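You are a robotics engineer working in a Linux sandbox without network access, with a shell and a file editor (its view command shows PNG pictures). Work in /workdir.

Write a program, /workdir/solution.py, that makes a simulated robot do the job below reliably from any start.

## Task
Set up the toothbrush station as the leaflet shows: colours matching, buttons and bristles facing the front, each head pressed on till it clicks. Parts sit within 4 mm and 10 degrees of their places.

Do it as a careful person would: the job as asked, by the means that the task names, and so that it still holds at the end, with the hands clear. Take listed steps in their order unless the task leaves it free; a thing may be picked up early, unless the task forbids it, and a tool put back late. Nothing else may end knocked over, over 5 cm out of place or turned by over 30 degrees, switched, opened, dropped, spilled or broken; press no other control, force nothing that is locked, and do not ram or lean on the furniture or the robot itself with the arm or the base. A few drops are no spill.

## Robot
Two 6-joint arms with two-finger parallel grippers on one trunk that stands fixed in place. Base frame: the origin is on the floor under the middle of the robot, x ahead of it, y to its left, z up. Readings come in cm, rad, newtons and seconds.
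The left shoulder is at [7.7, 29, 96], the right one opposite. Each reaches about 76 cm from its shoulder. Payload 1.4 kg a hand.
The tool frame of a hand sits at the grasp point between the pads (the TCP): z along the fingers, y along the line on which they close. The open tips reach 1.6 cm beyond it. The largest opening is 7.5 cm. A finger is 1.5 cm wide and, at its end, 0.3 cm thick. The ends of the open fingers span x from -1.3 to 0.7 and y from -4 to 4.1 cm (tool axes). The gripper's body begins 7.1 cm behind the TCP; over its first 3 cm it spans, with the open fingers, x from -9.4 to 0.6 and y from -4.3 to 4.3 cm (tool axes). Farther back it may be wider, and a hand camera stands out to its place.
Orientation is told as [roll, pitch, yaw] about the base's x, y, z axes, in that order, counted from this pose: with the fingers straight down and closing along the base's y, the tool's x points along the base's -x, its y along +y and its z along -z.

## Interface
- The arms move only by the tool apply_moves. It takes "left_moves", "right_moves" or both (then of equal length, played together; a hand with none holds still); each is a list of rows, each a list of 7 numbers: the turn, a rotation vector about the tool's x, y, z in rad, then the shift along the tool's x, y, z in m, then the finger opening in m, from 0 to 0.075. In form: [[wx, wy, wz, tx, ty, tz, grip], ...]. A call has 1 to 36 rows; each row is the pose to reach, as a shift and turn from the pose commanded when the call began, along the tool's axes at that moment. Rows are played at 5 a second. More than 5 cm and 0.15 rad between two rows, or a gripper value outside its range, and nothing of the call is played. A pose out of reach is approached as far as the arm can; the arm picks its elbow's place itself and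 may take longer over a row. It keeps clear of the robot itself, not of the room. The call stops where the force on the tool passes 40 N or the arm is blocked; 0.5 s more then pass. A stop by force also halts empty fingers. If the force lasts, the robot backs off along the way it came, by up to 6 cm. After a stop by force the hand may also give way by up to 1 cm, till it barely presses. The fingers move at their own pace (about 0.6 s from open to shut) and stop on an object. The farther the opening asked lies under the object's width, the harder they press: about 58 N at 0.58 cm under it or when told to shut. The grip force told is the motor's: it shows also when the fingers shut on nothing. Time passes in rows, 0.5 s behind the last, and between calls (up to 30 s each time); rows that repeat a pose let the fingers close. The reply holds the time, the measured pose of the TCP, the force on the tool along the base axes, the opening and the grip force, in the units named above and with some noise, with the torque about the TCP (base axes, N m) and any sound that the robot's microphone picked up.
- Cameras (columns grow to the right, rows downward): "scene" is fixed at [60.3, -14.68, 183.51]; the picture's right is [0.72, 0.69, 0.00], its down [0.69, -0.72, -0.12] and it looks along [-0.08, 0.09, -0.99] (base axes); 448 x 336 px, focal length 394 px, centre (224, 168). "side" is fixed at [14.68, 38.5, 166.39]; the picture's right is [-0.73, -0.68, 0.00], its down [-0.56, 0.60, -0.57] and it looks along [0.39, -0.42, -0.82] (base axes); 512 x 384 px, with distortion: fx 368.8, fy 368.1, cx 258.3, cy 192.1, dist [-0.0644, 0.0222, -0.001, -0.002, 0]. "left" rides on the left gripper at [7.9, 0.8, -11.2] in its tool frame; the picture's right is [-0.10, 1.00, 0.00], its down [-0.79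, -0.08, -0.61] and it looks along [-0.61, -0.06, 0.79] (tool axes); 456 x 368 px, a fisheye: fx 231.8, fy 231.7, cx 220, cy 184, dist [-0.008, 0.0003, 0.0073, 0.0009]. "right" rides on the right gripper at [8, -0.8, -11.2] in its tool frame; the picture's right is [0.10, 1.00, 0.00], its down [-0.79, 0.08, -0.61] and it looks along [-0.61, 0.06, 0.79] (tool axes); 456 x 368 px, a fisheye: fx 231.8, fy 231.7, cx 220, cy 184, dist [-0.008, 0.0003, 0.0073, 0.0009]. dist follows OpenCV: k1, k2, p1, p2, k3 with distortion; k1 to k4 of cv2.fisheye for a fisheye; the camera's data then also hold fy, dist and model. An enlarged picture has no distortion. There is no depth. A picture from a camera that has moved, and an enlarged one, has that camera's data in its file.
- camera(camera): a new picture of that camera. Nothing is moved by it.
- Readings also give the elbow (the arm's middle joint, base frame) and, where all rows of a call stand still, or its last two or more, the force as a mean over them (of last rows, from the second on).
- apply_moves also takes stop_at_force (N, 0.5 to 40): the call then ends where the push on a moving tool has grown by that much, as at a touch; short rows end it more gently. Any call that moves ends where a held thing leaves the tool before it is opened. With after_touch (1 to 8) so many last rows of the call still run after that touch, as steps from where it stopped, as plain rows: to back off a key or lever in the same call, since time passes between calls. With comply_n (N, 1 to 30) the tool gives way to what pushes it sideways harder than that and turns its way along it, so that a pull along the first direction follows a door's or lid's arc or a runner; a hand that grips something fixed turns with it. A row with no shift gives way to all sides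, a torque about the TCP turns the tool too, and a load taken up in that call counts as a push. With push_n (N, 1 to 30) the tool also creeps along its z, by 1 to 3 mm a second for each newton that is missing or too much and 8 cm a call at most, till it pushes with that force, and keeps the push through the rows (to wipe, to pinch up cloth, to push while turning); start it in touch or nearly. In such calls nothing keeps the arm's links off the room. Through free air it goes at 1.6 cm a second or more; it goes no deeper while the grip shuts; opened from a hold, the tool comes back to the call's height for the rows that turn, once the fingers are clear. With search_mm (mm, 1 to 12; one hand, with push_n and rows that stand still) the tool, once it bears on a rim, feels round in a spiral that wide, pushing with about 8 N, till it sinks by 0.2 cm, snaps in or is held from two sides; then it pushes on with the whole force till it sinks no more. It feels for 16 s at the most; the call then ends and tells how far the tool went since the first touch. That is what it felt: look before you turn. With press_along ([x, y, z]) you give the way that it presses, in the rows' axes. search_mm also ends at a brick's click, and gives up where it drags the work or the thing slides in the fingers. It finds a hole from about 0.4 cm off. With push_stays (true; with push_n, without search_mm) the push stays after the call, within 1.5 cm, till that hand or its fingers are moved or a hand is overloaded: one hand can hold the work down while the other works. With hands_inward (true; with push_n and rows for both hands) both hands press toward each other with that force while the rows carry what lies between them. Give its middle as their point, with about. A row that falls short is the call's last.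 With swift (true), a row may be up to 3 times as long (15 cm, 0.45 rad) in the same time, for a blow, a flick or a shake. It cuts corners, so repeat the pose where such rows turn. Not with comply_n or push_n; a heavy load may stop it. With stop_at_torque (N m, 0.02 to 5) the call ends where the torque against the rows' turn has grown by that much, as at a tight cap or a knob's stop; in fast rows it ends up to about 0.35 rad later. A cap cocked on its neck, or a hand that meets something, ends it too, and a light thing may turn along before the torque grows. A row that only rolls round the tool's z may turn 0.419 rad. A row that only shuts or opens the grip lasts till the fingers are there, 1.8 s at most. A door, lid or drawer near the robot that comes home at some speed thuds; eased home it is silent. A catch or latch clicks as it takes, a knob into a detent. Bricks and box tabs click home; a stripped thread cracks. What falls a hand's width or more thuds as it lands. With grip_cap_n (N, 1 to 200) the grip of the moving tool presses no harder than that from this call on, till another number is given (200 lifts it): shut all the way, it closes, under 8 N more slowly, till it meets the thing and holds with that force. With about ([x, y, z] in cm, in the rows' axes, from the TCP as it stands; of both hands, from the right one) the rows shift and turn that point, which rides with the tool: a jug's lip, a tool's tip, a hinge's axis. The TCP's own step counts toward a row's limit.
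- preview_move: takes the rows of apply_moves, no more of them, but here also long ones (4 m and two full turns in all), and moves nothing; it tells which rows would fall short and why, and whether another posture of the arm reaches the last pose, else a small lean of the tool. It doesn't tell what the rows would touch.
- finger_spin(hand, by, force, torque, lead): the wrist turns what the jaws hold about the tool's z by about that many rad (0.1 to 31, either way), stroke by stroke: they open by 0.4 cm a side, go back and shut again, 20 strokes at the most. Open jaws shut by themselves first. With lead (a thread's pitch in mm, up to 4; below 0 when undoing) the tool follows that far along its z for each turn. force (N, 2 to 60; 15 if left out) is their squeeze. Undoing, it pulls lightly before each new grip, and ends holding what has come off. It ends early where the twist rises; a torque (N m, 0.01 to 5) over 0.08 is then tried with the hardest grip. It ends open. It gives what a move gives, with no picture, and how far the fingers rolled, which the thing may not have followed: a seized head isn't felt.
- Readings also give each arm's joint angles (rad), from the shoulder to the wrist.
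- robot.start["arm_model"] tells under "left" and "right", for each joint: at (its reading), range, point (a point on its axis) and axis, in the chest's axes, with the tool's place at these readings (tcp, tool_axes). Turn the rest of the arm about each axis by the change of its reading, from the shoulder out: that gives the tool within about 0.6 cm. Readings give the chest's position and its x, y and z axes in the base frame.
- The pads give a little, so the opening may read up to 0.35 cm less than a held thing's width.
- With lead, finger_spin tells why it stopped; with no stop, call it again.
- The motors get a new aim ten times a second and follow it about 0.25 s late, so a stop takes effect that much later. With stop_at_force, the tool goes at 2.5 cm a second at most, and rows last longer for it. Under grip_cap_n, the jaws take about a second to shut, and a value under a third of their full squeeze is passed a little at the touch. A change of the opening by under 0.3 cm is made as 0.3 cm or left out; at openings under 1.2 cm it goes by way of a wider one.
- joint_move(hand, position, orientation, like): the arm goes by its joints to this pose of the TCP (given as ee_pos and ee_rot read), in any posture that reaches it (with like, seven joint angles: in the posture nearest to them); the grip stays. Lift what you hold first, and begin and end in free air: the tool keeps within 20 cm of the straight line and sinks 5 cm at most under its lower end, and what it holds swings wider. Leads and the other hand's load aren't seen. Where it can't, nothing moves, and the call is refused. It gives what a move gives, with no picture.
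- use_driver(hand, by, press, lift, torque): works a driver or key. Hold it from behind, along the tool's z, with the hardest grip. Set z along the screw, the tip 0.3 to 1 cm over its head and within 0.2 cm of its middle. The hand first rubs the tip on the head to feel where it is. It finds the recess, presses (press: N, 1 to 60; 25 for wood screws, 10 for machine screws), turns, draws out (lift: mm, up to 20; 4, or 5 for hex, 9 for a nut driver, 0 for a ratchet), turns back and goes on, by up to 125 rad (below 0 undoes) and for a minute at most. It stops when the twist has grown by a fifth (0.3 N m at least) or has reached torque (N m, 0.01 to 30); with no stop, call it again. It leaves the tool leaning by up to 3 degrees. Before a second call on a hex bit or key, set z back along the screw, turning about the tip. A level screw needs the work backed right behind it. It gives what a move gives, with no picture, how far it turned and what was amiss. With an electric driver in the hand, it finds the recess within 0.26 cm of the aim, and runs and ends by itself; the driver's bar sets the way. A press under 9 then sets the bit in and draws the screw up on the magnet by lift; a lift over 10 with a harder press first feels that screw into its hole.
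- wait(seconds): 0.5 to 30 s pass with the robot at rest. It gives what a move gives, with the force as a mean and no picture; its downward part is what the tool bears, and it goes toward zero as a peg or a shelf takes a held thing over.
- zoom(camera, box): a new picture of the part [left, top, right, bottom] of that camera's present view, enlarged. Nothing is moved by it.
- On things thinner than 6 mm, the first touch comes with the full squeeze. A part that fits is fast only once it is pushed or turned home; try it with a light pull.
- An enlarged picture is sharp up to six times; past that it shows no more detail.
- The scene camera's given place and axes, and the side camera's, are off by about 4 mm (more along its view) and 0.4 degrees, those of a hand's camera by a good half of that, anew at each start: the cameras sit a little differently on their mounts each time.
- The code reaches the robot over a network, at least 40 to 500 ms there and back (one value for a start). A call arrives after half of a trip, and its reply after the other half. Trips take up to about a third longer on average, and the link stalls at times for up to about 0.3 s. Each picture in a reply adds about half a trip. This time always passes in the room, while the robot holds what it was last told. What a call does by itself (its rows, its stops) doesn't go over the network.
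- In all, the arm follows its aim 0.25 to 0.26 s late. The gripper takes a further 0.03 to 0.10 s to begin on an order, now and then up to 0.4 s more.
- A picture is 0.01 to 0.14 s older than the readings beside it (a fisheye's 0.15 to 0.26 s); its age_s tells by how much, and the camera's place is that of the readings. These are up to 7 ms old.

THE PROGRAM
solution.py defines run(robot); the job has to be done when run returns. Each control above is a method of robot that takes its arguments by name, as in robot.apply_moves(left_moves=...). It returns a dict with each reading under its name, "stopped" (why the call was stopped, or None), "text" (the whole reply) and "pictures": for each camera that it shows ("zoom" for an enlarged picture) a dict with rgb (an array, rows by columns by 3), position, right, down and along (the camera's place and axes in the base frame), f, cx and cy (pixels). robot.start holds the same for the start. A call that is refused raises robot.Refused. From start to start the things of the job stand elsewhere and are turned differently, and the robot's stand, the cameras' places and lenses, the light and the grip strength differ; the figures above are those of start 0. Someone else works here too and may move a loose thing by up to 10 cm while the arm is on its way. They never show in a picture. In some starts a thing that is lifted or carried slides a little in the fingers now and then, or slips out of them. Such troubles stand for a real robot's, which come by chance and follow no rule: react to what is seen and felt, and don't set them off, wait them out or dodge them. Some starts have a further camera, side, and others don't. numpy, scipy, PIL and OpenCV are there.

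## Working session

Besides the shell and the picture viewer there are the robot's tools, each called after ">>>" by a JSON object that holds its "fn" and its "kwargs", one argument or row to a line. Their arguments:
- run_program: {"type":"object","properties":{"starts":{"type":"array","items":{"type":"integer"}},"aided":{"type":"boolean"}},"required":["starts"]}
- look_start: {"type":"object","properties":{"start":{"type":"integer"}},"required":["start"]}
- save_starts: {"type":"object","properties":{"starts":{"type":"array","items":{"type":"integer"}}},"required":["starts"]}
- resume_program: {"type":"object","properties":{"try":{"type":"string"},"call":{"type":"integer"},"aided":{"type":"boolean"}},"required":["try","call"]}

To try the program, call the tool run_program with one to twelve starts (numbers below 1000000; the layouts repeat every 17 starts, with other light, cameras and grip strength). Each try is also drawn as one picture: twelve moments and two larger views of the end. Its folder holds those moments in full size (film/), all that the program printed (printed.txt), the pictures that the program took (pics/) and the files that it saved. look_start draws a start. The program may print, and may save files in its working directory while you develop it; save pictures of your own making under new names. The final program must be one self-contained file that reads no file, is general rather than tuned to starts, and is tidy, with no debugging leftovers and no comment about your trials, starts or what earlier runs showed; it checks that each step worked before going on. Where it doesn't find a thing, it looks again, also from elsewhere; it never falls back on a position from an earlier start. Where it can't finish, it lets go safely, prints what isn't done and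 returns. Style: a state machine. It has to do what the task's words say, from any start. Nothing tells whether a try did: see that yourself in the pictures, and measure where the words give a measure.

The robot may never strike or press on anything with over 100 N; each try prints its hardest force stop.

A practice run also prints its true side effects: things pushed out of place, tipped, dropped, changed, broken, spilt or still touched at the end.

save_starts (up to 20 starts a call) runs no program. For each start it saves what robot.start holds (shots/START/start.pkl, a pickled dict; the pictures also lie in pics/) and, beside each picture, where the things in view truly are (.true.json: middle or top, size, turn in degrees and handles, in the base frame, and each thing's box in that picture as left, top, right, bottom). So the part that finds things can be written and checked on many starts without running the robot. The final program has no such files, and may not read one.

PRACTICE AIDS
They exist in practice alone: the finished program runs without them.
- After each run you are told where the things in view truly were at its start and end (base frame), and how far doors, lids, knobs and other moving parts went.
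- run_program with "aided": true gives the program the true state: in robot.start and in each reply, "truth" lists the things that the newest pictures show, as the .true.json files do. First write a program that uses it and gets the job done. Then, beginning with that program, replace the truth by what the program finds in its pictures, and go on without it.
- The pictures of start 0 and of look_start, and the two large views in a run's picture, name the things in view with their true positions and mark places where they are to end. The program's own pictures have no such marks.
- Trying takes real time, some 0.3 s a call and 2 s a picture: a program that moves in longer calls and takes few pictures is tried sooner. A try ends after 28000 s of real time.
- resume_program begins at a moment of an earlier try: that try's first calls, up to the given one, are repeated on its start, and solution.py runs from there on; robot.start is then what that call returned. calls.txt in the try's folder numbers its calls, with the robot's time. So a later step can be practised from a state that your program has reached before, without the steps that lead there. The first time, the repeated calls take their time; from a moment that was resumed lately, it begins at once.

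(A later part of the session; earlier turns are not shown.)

View /workdir/tmp/m.png

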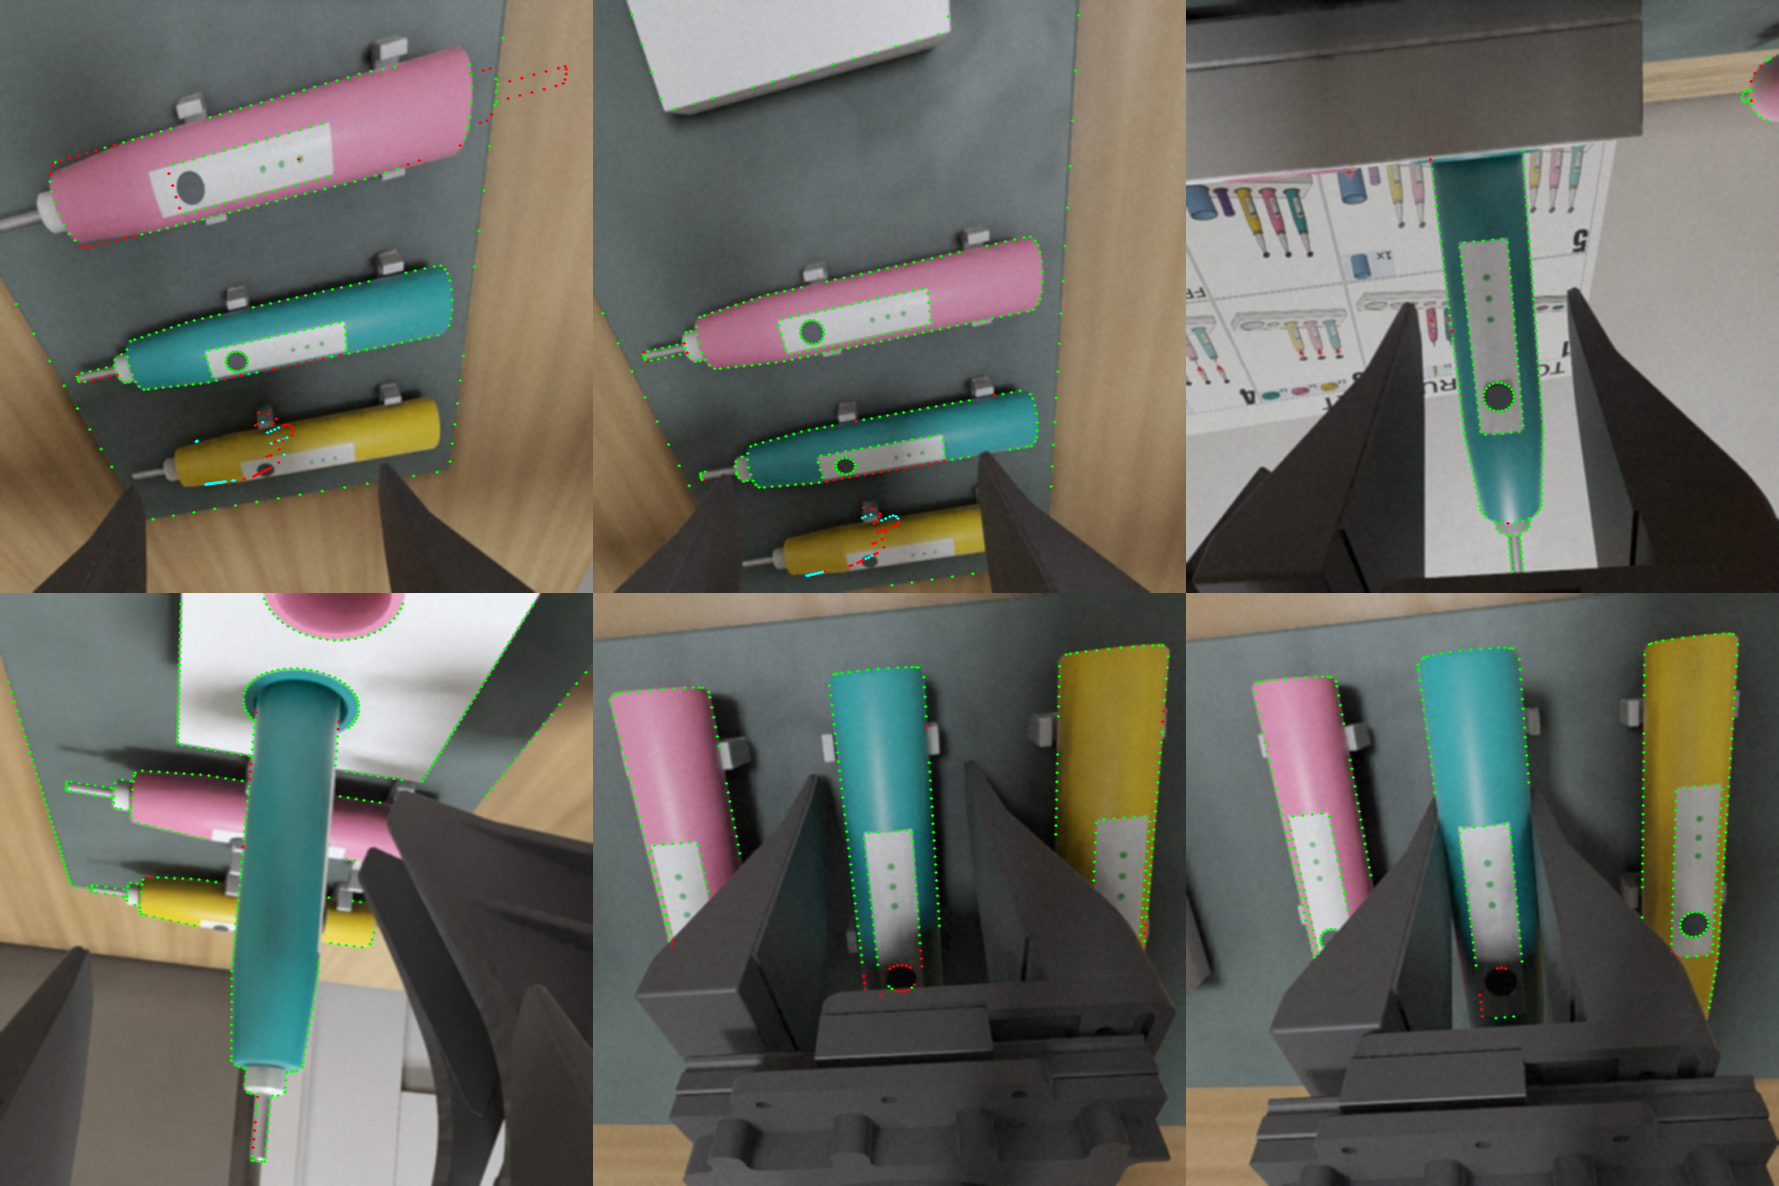

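```bash
cd /workdir; ls; wc -l src/*.py
```

```text
a1.py
a1b.py
a2.py
a3.py
a4.py
a5.py
a6.py
a7.py
a8.py
build.py
c1.py
c2.py
c3.py
dev.py
e_cal.py
e_zoom.py
ed.py
f1.py
k1.py
kin.py
lib.py
mkexp.py
mont.py
offline.py
pics
r1.py
rect.py
replay.py
runs
seq.py
shots
solution.py
src
start0
t1.py
tmp
v0.py
x1.py
x2.py
x3.py
x4.py
x5.py
xlib.py
   170 src/p1_math.py
   278 src/p2_shapes.py
   147 src/p3_picture.py
   206 src/p4_arm.py
   302 src/p5_world.py
   275 src/p6_plan.py
   147 src/p7_rig.py
   257 src/p8_scout.py
   150 src/p9_skills.py
   330 src/pa_task.py
  2262 total
```

```bash
cd /workdir; cat src/p1_math.py src/p2_shapes.py src/p3_picture.py
```

```text
import enum
import functools
import itertools

import cv2
import numpy as np
from scipy import ndimage
from scipy.spatial.transform import Rotation

EX, EY, EZ = np.eye(3)
FINGERS_DOWN = np.diag([-1.0, 1.0, -1.0])
SKEWS = np.cross(np.eye(3), np.eye(3)[:, None]).reshape(3, 9)


# ------------------------------------------------------------------ geometry
# Lengths are in cm. Vectors, rotations and poses may come singly or in arrays.

def dot(a, b):
    return (a * b).sum(-1)


def norm(v):
    return np.sqrt(dot(v, v))


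def unit(v):
    v = np.asarray(v, float)
    return v / np.maximum(norm(v), 1e-12)[..., None]


def cross(a, b):
    return a[..., [1, 2, 0]] * b[..., [2, 0, 1]] - a[..., [2, 0, 1]] * b[..., [1, 2, 0]]


def along(amount, direction):
    return np.asarray(amount, float)[..., None] * direction


def square_to(v, axis):
    return v - along(dot(v, axis), axis)


def ramp(x, low, high):
    return np.clip((x - low) / (high - low), 0, 1)


def wrapped(degrees):
    return (degrees + 180) % 360 - 180


def heading(v):
    return np.degrees(np.arctan2(v[..., 1], v[..., 0]))


def angle_between(a, b):
    return np.degrees(np.arccos(np.clip(dot(unit(a), unit(b)), -1, 1)))


def angle_about(axis, a, b):
    """The angle (rad) of the turn about an axis that lines a up with b."""
    return np.arctan2(dot(cross(a, b), axis), dot(square_to(a, axis), b))


def skew(v):
    return (v @ SKEWS).reshape(v.shape[:-1] + (3, 3))


def turn(w):
    """The rotation matrix of a rotation vector."""
    angle, k = np.maximum(norm(w), 1e-9)[..., None, None], skew(w)
    return np.eye(3) + np.sin(angle) / angle * k + 2 * (np.sin(angle / 2) / angle) ** 2 * k @ k


def turn_of(R):
    """The rotation vector of a rotation matrix."""
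    return Rotation.from_matrix(R).as_rotvec()


def turned(R, v):
    return (R @ v[..., None])[..., 0]


def yawed(degrees):
    return turn(along(np.radians(degrees), EZ))


def swing(a, b):
    """The least rotation that takes direction a to direction b."""
    axis = cross(a, b + 1e-9 * np.array([0.8, 0.5, 0.3]))
    return turn(along(np.radians(angle_between(a, b)), unit(axis)))


def aim(pitch, yaw=0.0):
    """A tool orientation: fingers down, tipped forward by pitch, then turned by yaw."""
    return yawed(yaw) @ turn(along(np.radians(pitch), -EY)) @ FINGERS_DOWN


def combinations(*lists):
    return [a.ravel() for a in np.meshgrid(*lists, indexing="ij")]


def star(centre, radius):
    return centre + radius * np.vstack([np.eye(3), -np.eye(3)])


class Pose:
    """A rigid placement: position p and axes R."""

    def __init__(self, p=(0, 0, 0), R=np.eye(3)):
        self.p, self.R = np.array(p, float), R
        if self.p.shape[:-1] != R.shape[:-2]:
            self.p, self.R = self.p + 0 * R[..., 0], R + 0 * self.p[..., None]

    def __matmul__(self, other):
        return Pose(self.p + turned(self.R, other.p), self.R @ other.R)

    def __getitem__(self, index):
        return Pose(self.p[index], self.R[index])

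    @property
    def axis(self):
        return self.R[..., 2]

    def inverse(self):
        back = np.swapaxes(self.R, -1, -2)
        return Pose(-turned(back, self.p), back)

    def out(self, points):
        """Points given in this pose's axes, in outer axes (for an array of poses: for each)."""
        moved = np.asarray(points, float) @ np.swapaxes(self.R, -1, -2)
        return moved + (self.p[..., None, :] if moved.ndim > self.p.ndim > 1 else self.p)

    def into(self, points):
        return (np.asarray(points, float) - self.p) @ self.R

    def shifted(self, d):
        return Pose(self.p + d, self.R)

    def nudged(self, twist):
        return Pose(self.p + twist[..., :3], turn(twist[..., 3:]) @ self.R)

    def to(self, other):
        """The shift and the turn, in outer axes, that lead to another pose."""
        return np.concatenate([other.p - self.p, turn_of(other.R @ self.inverse().R)], -1)

    @staticmethod
    def join(poses):
        return Pose(np.concatenate([x.p.reshape(-1, 3) for x in poses]),
                    np.concatenate([x.R.reshape(-1, 3, 3) for x in poses]))


def lever(origin, point, axes=np.eye(3)):
    """Maps a twist about origin, given along axes, to the twist about point."""
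    found = np.zeros((6, 6))
    found[:3, :3] = found[3:, 3:] = axes
    found[:3, 3:] = -skew(point - origin) @ axes
    return found


def between(corners, step):
    """Postures on the straight lines through corners, at most step (rad) apart."""
    legs = [np.linspace(a, b, int(abs(b - a).max() / step) + 2)[1:] for a, b in zip(corners, corners[1:])]
    return np.vstack([corners[0]] + legs)


def line(a, b, step):
    """Poses from just after a up to b, at most step (cm) apart."""
    twist = a.to(b)
    count = int(max(norm(twist[:3]), 20 * norm(twist[3:])) / step) + 1
    return a.nudged(along(np.arange(1, count + 1) / count, twist))

# -------------------------------------------------------------------- shapes

class Edges:
    """Points on edges: place, tangent, outward direction and the colour inside."""

    def __init__(self, place, tangent, outward, colour):
        self.place = np.reshape(place, (-1, 3))
        self.tangent = np.broadcast_to(tangent, self.place.shape)
        self.outward = np.broadcast_to(outward, self.place.shape)
        self.colour = np.broadcast_to(np.asarray(colour, "U8"), len(self.place))

    def __getitem__(self, keep):
        return Edges(self.place[keep], self.tangent[keep], self.outward[keep], self.colour[keep])

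    def __len__(self):
        return len(self.place)

    def placed(self, pose):
        return Edges(pose.out(self.place), self.tangent @ pose.R.T, self.outward @ pose.R.T,
                     self.colour)

    @staticmethod
    def join(parts):
        parts = list(parts) or [Edges(np.zeros((0, 3)), EX, EY, "")]
        return Edges(*(np.concatenate([getattr(e, key) for e in parts])
                       for key in ("place", "tangent", "outward", "colour")))


def spaced(length, step, least=1):
    n = max(least, int(round(length / step)))
    return (np.arange(n) + 0.5) / n


def straight_edge(a, b, outward, colour, step):
    a, b = np.array(a, float), np.array(b, float)
    return Edges(a + spaced(norm(b - a), step)[:, None] * (b - a), unit(b - a), outward, colour)


def round_about(radius, step):
    a = 2 * np.pi * spaced(2 * np.pi * radius, step, 10)
    return np.c_[np.cos(a), np.sin(a), 0 * a], np.c_[-np.sin(a), np.cos(a), 0 * a]


def from_above(points, eye):
    return unit(eye - points)[:, 2] > 0.13


class Lathe:
    """A body of revolution about its z axis. Rows are (z, radius, colour up to the next row).
    plain(points, eye) tells where its outline can be relied on."""

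    def __init__(self, rows, pose=None, solid=True, plain=None):
        self.z, self.r = np.array([row[:2] for row in rows], float).T
        self.colours = [row[2] for row in rows[:-1]]
        self.pose, self.solid, self.plain = pose or Pose(), solid, plain
        self.normals = unit(np.c_[np.diff(self.z), -np.diff(self.r)])
        self.centre = self.pose.out((self.z[0] + self.z[-1]) / 2 * EZ)
        self.size = np.hypot(np.ptp(self.z) / 2, self.r.max())
        self.corners = self.pose.out(np.transpose(combinations(
            *[(-self.r.max(), self.r.max())] * 2, self.z[[0, -1]])))

    def radius_at(self, z):
        return np.interp(z, self.z + 1e-6 * np.arange(len(self.z)), self.r, left=0, right=0)

    def edges(self, eye, step):
        eye = self.pose.into(eye)
        found = Edges.join(self.flanks(eye, step) + self.rims(eye, step))
        return (found[self.plain(found.place, eye)] if self.plain else found).placed(self.pose)

    def flanks(self, eye, step):
        found = []
        for i, colour in enumerate(self.colours):
            across, up = self.normals[i]
            if colour is None or self.z[i + 1] - self.z[i] < 0.25:
                continue
            cos = (self.r[i] - up / across * (eye[2] - self.z[i])) / max(norm(eye[:2]), 1e-6)
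            for side in (-1, 1) if abs(cos) < 0.98 else ():
                a = np.arctan2(eye[1], eye[0]) + side * np.arccos(cos)
                e = np.array([np.cos(a), np.sin(a), 0])
                ends = [self.r[k] * e + self.z[k] * EZ for k in (i, i + 1)]
                found.append(straight_edge(*ends, across * e + up * EZ, colour, step))
        return found

    def rims(self, eye, step):
        found = []
        for i in range(1, len(self.z) - 1):
            e, tangent = round_about(self.r[i], step)
            place = self.r[i] * e + self.z[i] * EZ
            (a0, u0), (a1, u1) = self.normals[i - 1], self.normals[i]
            below, above = a0 * e + u0 * EZ, a1 * e + u1 * EZ
            sees = [((eye - place) * n).sum(1) > 0 for n in (below, above)]
            if a0 * u1 - u0 * a1 > 0:
                for k, colour in enumerate(self.colours[i - 1:i + 1]):
                    if colour:
                        found.append(Edges(place, tangent, below + above, colour)
                                     [sees[k] & ~sees[1 - k]])
        return found

    def hides(self, points, eye, margin):
        """Which points have this body between them and the eye."""
        start = self.pose.into(points)
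        way = unit(self.pose.into(eye) - start)
        flat = np.maximum((way[:, :2] ** 2).sum(1), 1e-9)
        nearest = -(start[:, :2] * way[:, :2]).sum(1) / flat
        miss = norm(start[:, :2] + nearest[:, None] * way[:, :2])
        half = np.sqrt(np.maximum((self.r.max() + margin) ** 2 - miss ** 2, 0) / flat)
        rise = np.where(abs(way[:, 2]) < 1e-6, 1e-6, way[:, 2])
        ends = np.sort((self.z[[0, -1]] - start[:, 2:]) / rise[:, None], axis=1)
        first = np.maximum(np.maximum(nearest - half, ends[:, 0]), 0.05)
        last = np.minimum(np.minimum(nearest + half, ends[:, 1]), norm(eye - points))
        t = first[:, None] + (last - first)[:, None] * np.linspace(0.02, 0.98, 9)
        at = start[:, None] + t[..., None] * way[:, None]
        return (last > first) & (norm(at[..., :2]) < self.radius_at(at[..., 2]) + margin).any(1)

    def skin(self):
        z = np.linspace(self.z[0] + 0.01, self.z[-1] - 0.01, int(np.ptp(self.z) / 1.5) + 2)
        around = round_about(0, 1)[0]
        return self.pose.out(along(self.radius_at(z)[:, None], around) + along(z[:, None], EZ)).reshape(-1, 3)

    def probes(self, colour):
        """Points within its stretches of this colour, and points just outside it."""
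        around = round_about(0, 1)[0][::2]
        inner, outer = [], [(self.z[0] - 0.7) * EZ, (self.z[-1] + 0.7) * EZ] * 2
        for low, high, own in zip(self.z, self.z[1:], self.colours):
            for z in low + spaced(high - low, 1.2) * (high - low) if own == colour and high - low > 0.4 else ():
                around = around @ yawed(36)
                inner += list(0.7 * self.radius_at(z) * around + z * EZ)
                outer += list((self.radius_at(z) + 0.8) * around + z * EZ)
        return self.pose.out(inner), self.pose.out(outer)

    def distance(self, points):
        at = self.pose.into(points)
        z = np.clip(at[..., 2], self.z[0], self.z[-1])
        inner = np.clip(z, self.z[0] + 0.15, self.z[-1] - 0.15)
        radial = norm(at[..., :2]) - self.radius_at(inner)
        beyond = np.maximum(self.z[0] - at[..., 2], at[..., 2] - self.z[-1])
        return (np.hypot(np.maximum(radial, 0), np.maximum(beyond, 0))
                + np.minimum(np.maximum(radial, beyond), 0))


class Block:
    """A box between two corners. It shows its top's edges, or else its outline."""

    def __init__(self, low, high, colour=None, outline=False):
        self.low, self.high = np.array(low, float), np.array(high, float)
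        self.colour, self.outline, self.solid = colour, outline, True
        self.centre, self.size = (self.low + self.high) / 2, norm(self.high - self.low) / 2
        self.corners = np.transpose(combinations(*zip(low, high)))

    def edges(self, eye, step):
        found = []
        for axis in (0, 1) if self.colour else ():
            for side, corner in ((-1, self.low), (1, self.high)):
                a, b = self.low.copy(), self.high.copy()
                a[axis] = b[axis] = corner[axis]
                faces_eye = side * (eye[axis] - corner[axis]) > 0
                a[2] = b[2] = self.low[2] if self.outline and faces_eye else self.high[2]
                found.append(straight_edge(a, b, side * np.eye(3)[axis], self.colour,
                                           step * (3 if self.outline else 1.5)))
        found = Edges.join(found)
        return found[from_above(found.place, eye)]

    def skin(self):
        return self.corners

    def hides(self, points, eye, margin):
        way = eye - points
        way = np.where(abs(way) < 1e-9, 1e-9, way)
        margin = min(margin, -0.05)
        a, b = (self.low - margin - points) / way, (self.high + margin - points) / way
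        first, last = np.minimum(a, b).max(1), np.maximum(a, b).min(1)
        return np.minimum(last, 1) > np.maximum(first, 0)

    def distance(self, points):
        d = np.maximum(self.low - points, points - self.high)
        return norm(np.maximum(d, 0)) + np.minimum(d.max(-1), 0)


class Print:
    """Edges on a surface, given by make(eye, step), which are seen from the side that it faces."""

    solid = False

    def __init__(self, make, facing):
        self.make, self.facing = make, facing

    def edges(self, eye, step):
        found = self.make(eye, step)
        return found[unit(eye - found.place) @ self.facing > 0.35]


def disc_edge(pose, radius, colour, step, inward=False):
    e, tangent = round_about(radius, step)
    return Edges(radius * e, tangent, -e if inward else e, colour).placed(pose)


# The kit's dimensions. A part's origin is the middle of its foot, its z axis points up when
# it stands in its place, and its button or its bristles face its -x. The station's origin is
# the middle of its top, and its front faces its -x.
COLOURS = ("teal", "pink", "yellow")
SOCKETS = [np.array([0.6, y, 0.0]) for y in (10.4, 5.2, 0.0)]
WELLS = {"timer": np.array([0.6, -4.6, 0.0]), "beaker": np.array([0.6, -10.05, 0.0])}
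WELL_DEPTH = 2.0
STATION_HEIGHT, BOARD_HEIGHT, BOARD_HALF = 3.0, 1.2, (10, 39)
SHOULDER, COLLAR_TOP, SHAFT_TIP = 13.5, 14.3, 16.3
LENGTH = {"handle": SHAFT_TIP, "ring": 0.8, "head": 7.2, "timer": 8.6, "beaker": 8.8}
WIDTH = {"handle": 2.6, "ring": 2.09, "head": 1.44, "timer": 2.2, "beaker": 5.6}
FACED = ("handle", "head")
FRONT = swing(EZ, -EX)


def handle_shape(c):
    def panel(eye, step):
        ends = [straight_edge([-1.29, -0.65, z], [-1.29, 0.65, z], inward, c, step)
                for z, inward in ((4.22, EZ), (10.04, -EZ))]
        sides = [straight_edge([x, y, 4.22], [x, y, 10.04], -np.sign(y) * EY, c, step)
                 for y in (-0.65, 0.65) for x in [-1.13 if y * (eye[1] - y) > 0 else -1.32]
                 if np.sign(y) * eye[1] > 0.5 * eye[0]]
        button = disc_edge(Pose([-1.34, 0, 8.82], FRONT), 0.46, "white", step / 2, inward=True)
        return Edges.join(ends + sides + [button])

    def off_panel(points, _):
        return (points[:, 0] > -0.8) | (abs(points[:, 2] - 7.13) > 3.1)
    return [Lathe([(0, 0, c), (0, 1.17, c), (0.13, 1.3, c), (10.6, 1.3, c), (13.4, 1.06, c),
                   (SHOULDER, 0.96, c), (SHOULDER, 0.6, "pale"), (14.2, 0.6, "pale"),
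                   (COLLAR_TOP, 0.5, "pale"), (COLLAR_TOP, 0.195, "any"), (SHAFT_TIP, 0.195, "any"),
                   (SHAFT_TIP, 0, None)], plain=off_panel),
            Print(panel, -EX), Block([-1.45, -0.3, 8.4], [-1.2, 0.3, 9.3])]


def ring_shape(c):
    return [Lathe([(0, 0, c), (0, 0.92, c), (0.12, 1.045, c), (0.68, 1.045, c), (0.8, 0.92, c), (0.8, 0, None)])]


def head_shape(c):
    def tuft(_, step):
        return disc_edge(Pose([-1.12, 0, 6.53], FRONT), 0.39, "tuft", step / 2)
    return [Lathe([(0, 0, c), (0, 0.72, c), (2.1, 0.72, c), (5.4, 0.28, c), (6.1, 0.28, None), (6.1, 0, None)]),
            Lathe([(-0.33, 0, c), (-0.33, 0.51, c), (-0.18, 0.66, c), (0.2, 0.66, None), (0.2, 0.6, c),
                   (1.12, 0.6, None), (1.12, 0, None)], Pose([0, 0, 6.53], FRONT)),
            Print(tuft, -EX)]


def timer_shape(c):
    return [Lathe([(0, 0, c), (0, 1.0, c), (0.1, 1.1, c), (1.2, 1.1, c), (1.2, 1.0, None),
                   (7.4, 1.0, c), (7.4, 1.1, c), (8.5, 1.1, c), (8.6, 1.0, c), (8.6, 0, None)])]


def beaker_shape(c):
    def mouth(_, step):
        return disc_edge(Pose([0, 0, 8.76]), 2.56, "any", step, inward=True)
    return [Lathe([(0, 0, c), (0, 2.5, c), (0.1, 2.6, c), (8.72, 2.8, c), (8.8, 2.72, c), (8.8, 0, None)]),
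            Print(mouth, EZ)]


def station_shape(colours):
    liners = [Lathe([(0, 0, c), (0, 1.8, c), (0.1, 1.8, c), (0.1, 0, None)], Pose(at), False, from_above)
              for at, c in zip(SOCKETS, colours)]
    return [Block([-4.4, -14, -STATION_HEIGHT], [4.4, 14, 0], "white")] + liners


def board_shape():
    cradles = [Block([x - 0.45, y - 2.2, 0], [x + 0.45, y + 2.2, 2.0])
               for x in (-6.05, 0.3) for y in (21.2, 27.4, 33.6)]
    pegs = [Lathe([(0, 0, None), (0, r, None), (height, r, None), (height, 0, None)], Pose([x, y, 0]))
            for x in (-6, 0, 6) for y, r, height in ((-18.5, 0.8, 0.9), (-25, 0.22, 1.8))]
    return [Block([-10, -39, -BOARD_HEIGHT], [10, 39, 0], "board", outline=True)] + cradles + pegs


def leaflet_shape():
    """The leaflet leans back. Its origin is the middle of its lower edge, and it faces its z."""
    return [Block([0, -21.5, -8], [29.7, 21.5, 0.3])]


PART_SHAPES = {"handle": handle_shape, "ring": ring_shape, "head": head_shape,
               "timer": timer_shape, "beaker": beaker_shape}
LEAFLET_LEAN = turn(np.radians(-63) * EY)

# ------------------------------------------------------------------ pictures

# hue (degrees), its leeway, and the saturation from which the colour counts at all and fully
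HUES = {"teal": (177, 18, 0.17, 0.34), "pink": (343, 16, 0.14, 0.27), "yellow": (47, 10, 0.26, 0.42),
        "purple": (272, 20, 0.20, 0.35), "blue": (208, 13, 0.14, 0.25),
        "tuft": (205, 20, 0.12, 0.30), "wood": (33, 8, 0.18, 0.32)}


def white_balance(rgb):
    """The gains that turn the brightest pale parts of a picture grey."""
    pixels = cv2.blur(np.float32(rgb), (5, 5)).reshape(-1, 3)
    pixels = pixels[(pixels.min(1) > 0.7 * pixels.max(1)) & (pixels.max(1) < 250)]
    if len(pixels) < 500:
        return np.ones(3)
    white = pixels[np.argsort(-pixels.min(1))[:max(len(pixels) // 25, 200)]].mean(0)
    return white.mean() / white


def camera_pose(data):
    axes = np.array([data["right"], data["down"], data["along"]]).T
    return Pose(data["position"], Rotation.from_matrix(axes).as_matrix())


class Picture:
    """An undistorted picture, with a map of how well each pixel matches each colour."""

    def __init__(self, data, gains=1.0):
        self.f, self.centre = data["f"], np.array([data["cx"], data["cy"]]) - 0.5
        self.eye = camera_pose(data)
        self.rgb = cv2.GaussianBlur(np.float32(data["rgb"] / 255 * gains), (0, 0), 0.7)
        self.light = cv2.GaussianBlur(np.float32(data["rgb"] / 255 * gains) ** 2.2, (0, 0), 0.7)
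        self.size = np.array(self.rgb.shape[1::-1])
        self.hue, self.saturation, self.value = cv2.split(cv2.cvtColor(self.rgb, cv2.COLOR_RGB2HSV))
        self.maps = {}
        self.grain = np.median(norm(self.rgb[::4, 1:] - self.rgb[::4, :-1]))

    def edge_distances(self):
        """For each of eight directions: how far each pixel is from an edge that faces that way."""
        smooth = cv2.GaussianBlur(self.rgb, (0, 0), 1.0)
        slopes = np.stack([cv2.Sobel(smooth, cv2.CV_32F, k, 1 - k) for k in (1, 0)], -1)
        dx, dy = np.take_along_axis(slopes, dot(slopes, slopes).argmax(2)[..., None, None], 2)[:, :, 0].T
        least = 1000 * max(0.025, 6 * self.grain)
        edges = cv2.Canny(np.int16(1000 * dx.T), np.int16(1000 * dy.T), least, 1.6 * least, L2gradient=True)
        facing = np.degrees(2 * np.arctan2(dy.T, dx.T))
        return np.stack([cv2.distanceTransform(np.uint8((edges == 0) | (abs(wrapped(facing - 45 * k)) > 42)),
                                               cv2.DIST_L2, 3) for k in range(8)])

    def edge_distance(self, pixels, normals):
        facing = np.round(heading(normals) / 22.5).astype(int) % 8
        x, y = np.moveaxis(np.int32(np.clip(pixels + 0.5, 0, self.size - 1)), -1, 0)
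        return self.edge_distances[facing, y, x]

    def match(self, colour):
        if colour not in self.maps:
            if colour in HUES:
                hue, leeway, low, high = HUES[colour]
                found = (ramp(abs(wrapped(self.hue - hue)), 1.6 * leeway, leeway)
                         * ramp(self.saturation, low, high) * ramp(self.value, 0.05, 0.12))
                if colour in ("yellow", "wood"):
                    yellowish = ramp(self.hue + 22 * self.saturation, 47, 52)
                    found *= yellowish if colour == "yellow" else 1 - yellowish
            elif colour == "board":
                found = 1 - self.match("wood")
            elif colour == "white":
                found = ramp(self.saturation, 0.3, 0.18) * ramp(self.value, 0.2, 1.0) * 1.6
            elif colour == "pale":
                found = ramp(self.saturation, 0.36, 0.22) * np.interp(self.value, (0.1, 0.25, 0.7), (0, 0.3, 0.8))
            elif colour == "cream":
                warmth = (self.rgb[..., 0] - self.rgb[..., 1]) / (self.value + 0.02)
                found = ramp(self.saturation, 0.26, 0.16) * ramp(warmth, -0.05, -0.02) * ramp(self.value, 0.15, 0.25)
            else:
                found = np.ones_like(self.value)
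            self.maps[colour] = np.float32(found)
        return self.maps[colour]

    def project(self, points):
        at = self.eye.into(points)
        return self.f * at[..., :2] / np.maximum(at[..., 2:], 0.5) + self.centre

    def quick_pixels(self, points):
        """As project, for a large float32 array of rows by columns by 3."""
        at = cv2.transform(points, np.c_[self.eye.R.T, -self.eye.p @ self.eye.R])
        return at[..., :2] * (np.float32(self.f) / np.maximum(at[..., 2:], np.float32(0.5))) + np.float32(self.centre)

    def rays(self, pixels):
        flat = (np.asarray(pixels, float) - self.centre) / self.f
        return unit(np.concatenate([flat, np.ones_like(flat[..., :1])], -1) @ self.eye.R.T)

    def on_level(self, pixels, z):
        way = self.rays(pixels)
        return self.eye.p + way * (z - self.eye.p[2]) / np.minimum(way[..., 2:], -1e-3)

    def shows(self, points, border=4):
        at = self.project(points)
        return ((at > border) & (at < self.size - 1 - border)).all(-1) & (
            self.eye.into(points)[..., 2] > 1)

    @staticmethod
    def sample(image, pixels):
        at = np.float32(pixels)
        return cv2.remap(image, at[..., 0], at[..., 1], cv2.INTER_LINEAR,
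                         borderMode=cv2.BORDER_REPLICATE)

    def across(self, edges):
        """For each edge point: its pixel, the unit step outward across the edge in the picture,
        and how many pixels it moves that way for a cm along each axis."""
        at = self.project(edges.place)
        along = unit(self.project(edges.place + 0.01 * edges.tangent) - at)
        normal = np.c_[-along[:, 1], along[:, 0]]
        rate = np.stack([((self.project(edges.place + 0.01 * e) - at) * normal).sum(1) / 0.01
                         for e in np.eye(3)], 1)
        side = np.where((rate * edges.outward).sum(1) < 0, -1, 1)[:, None]
        return at, normal * side, rate * side

    def find_edges(self, edges, reach):
        """For each edge point: how far outward (px) the edge truly lies, how sharp it is and how
        well its colours fit (both 0 to 1), whether it is too dark or too like its
        background to show, and its rate."""
        at, normal, rate = self.across(edges)
        steps = np.arange(-reach - 5, reach + 3.01, 0.5)
        line = at[:, None] + steps[:, None] * normal[:, None]
        aside = normal[:, None, ::-1] * (1, -1)
        light = sum(self.sample(self.light, line[:, 4:] + k * aside) for k in (-1.2, 0, 1.2)) / 3
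        rgb = light ** (1 / 2.2)
        match = np.zeros(line.shape[:2])
        for colour in set(edges.colour):
            match[edges.colour == colour] = self.sample(self.match(colour), line[edges.colour == colour])
        contrast = norm(rgb[:, 7:-5] - rgb[:, 5:-7])
        inside, outside = np.maximum(match[:, 6:-10], 0.7 * match[:, :-16]), match[:, 14:-2]
        fits = ramp(inside - outside, 0, 0.4)
        plain = np.isin(edges.colour, ("pale", "any"))
        fits[plain] = np.maximum(fits[plain], 0.6 * ramp(inside[plain], 0, 0.2))
        steps = steps[10:-6]
        peak = np.zeros(contrast.shape, bool)
        peak[:, 1:-1] = (contrast[:, 1:-1] >= contrast[:, :-2]) & (contrast[:, 1:-1] > contrast[:, 2:])
        score = np.sqrt(contrast) * (0.15 + fits) * peak * (1 - 0.4 * (steps / reach) ** 2)
        i, j = np.arange(len(at)), np.clip(score.argmax(1), 1, len(steps) - 2)
        near = light[i[:, None], j[:, None] + np.arange(2, 11)]
        share = (near * (rgb[i, j + 9] - rgb[i, j + 3])[:, None]).sum(2)
        slope = np.maximum(np.diff(share, axis=1), 1e-9) ** 2
        offset = steps[j] + slope @ np.arange(-1.75, 1.8, 0.5) / slope.sum(1)
        sharp = ramp(contrast[i, j] / max(self.grain, 0.003), 1.5, 4.5) * peak[i, j]
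        blended = (match[:, np.abs(np.arange(match.shape[1]) - 2 * reach - 10) <= 5].min(1) > 0.6) & ~plain
        blended |= rgb.max((1, 2)) < 0.17
        return offset, sharp, ramp(fits[i, j], 0.05, 0.35), blended, rate
```

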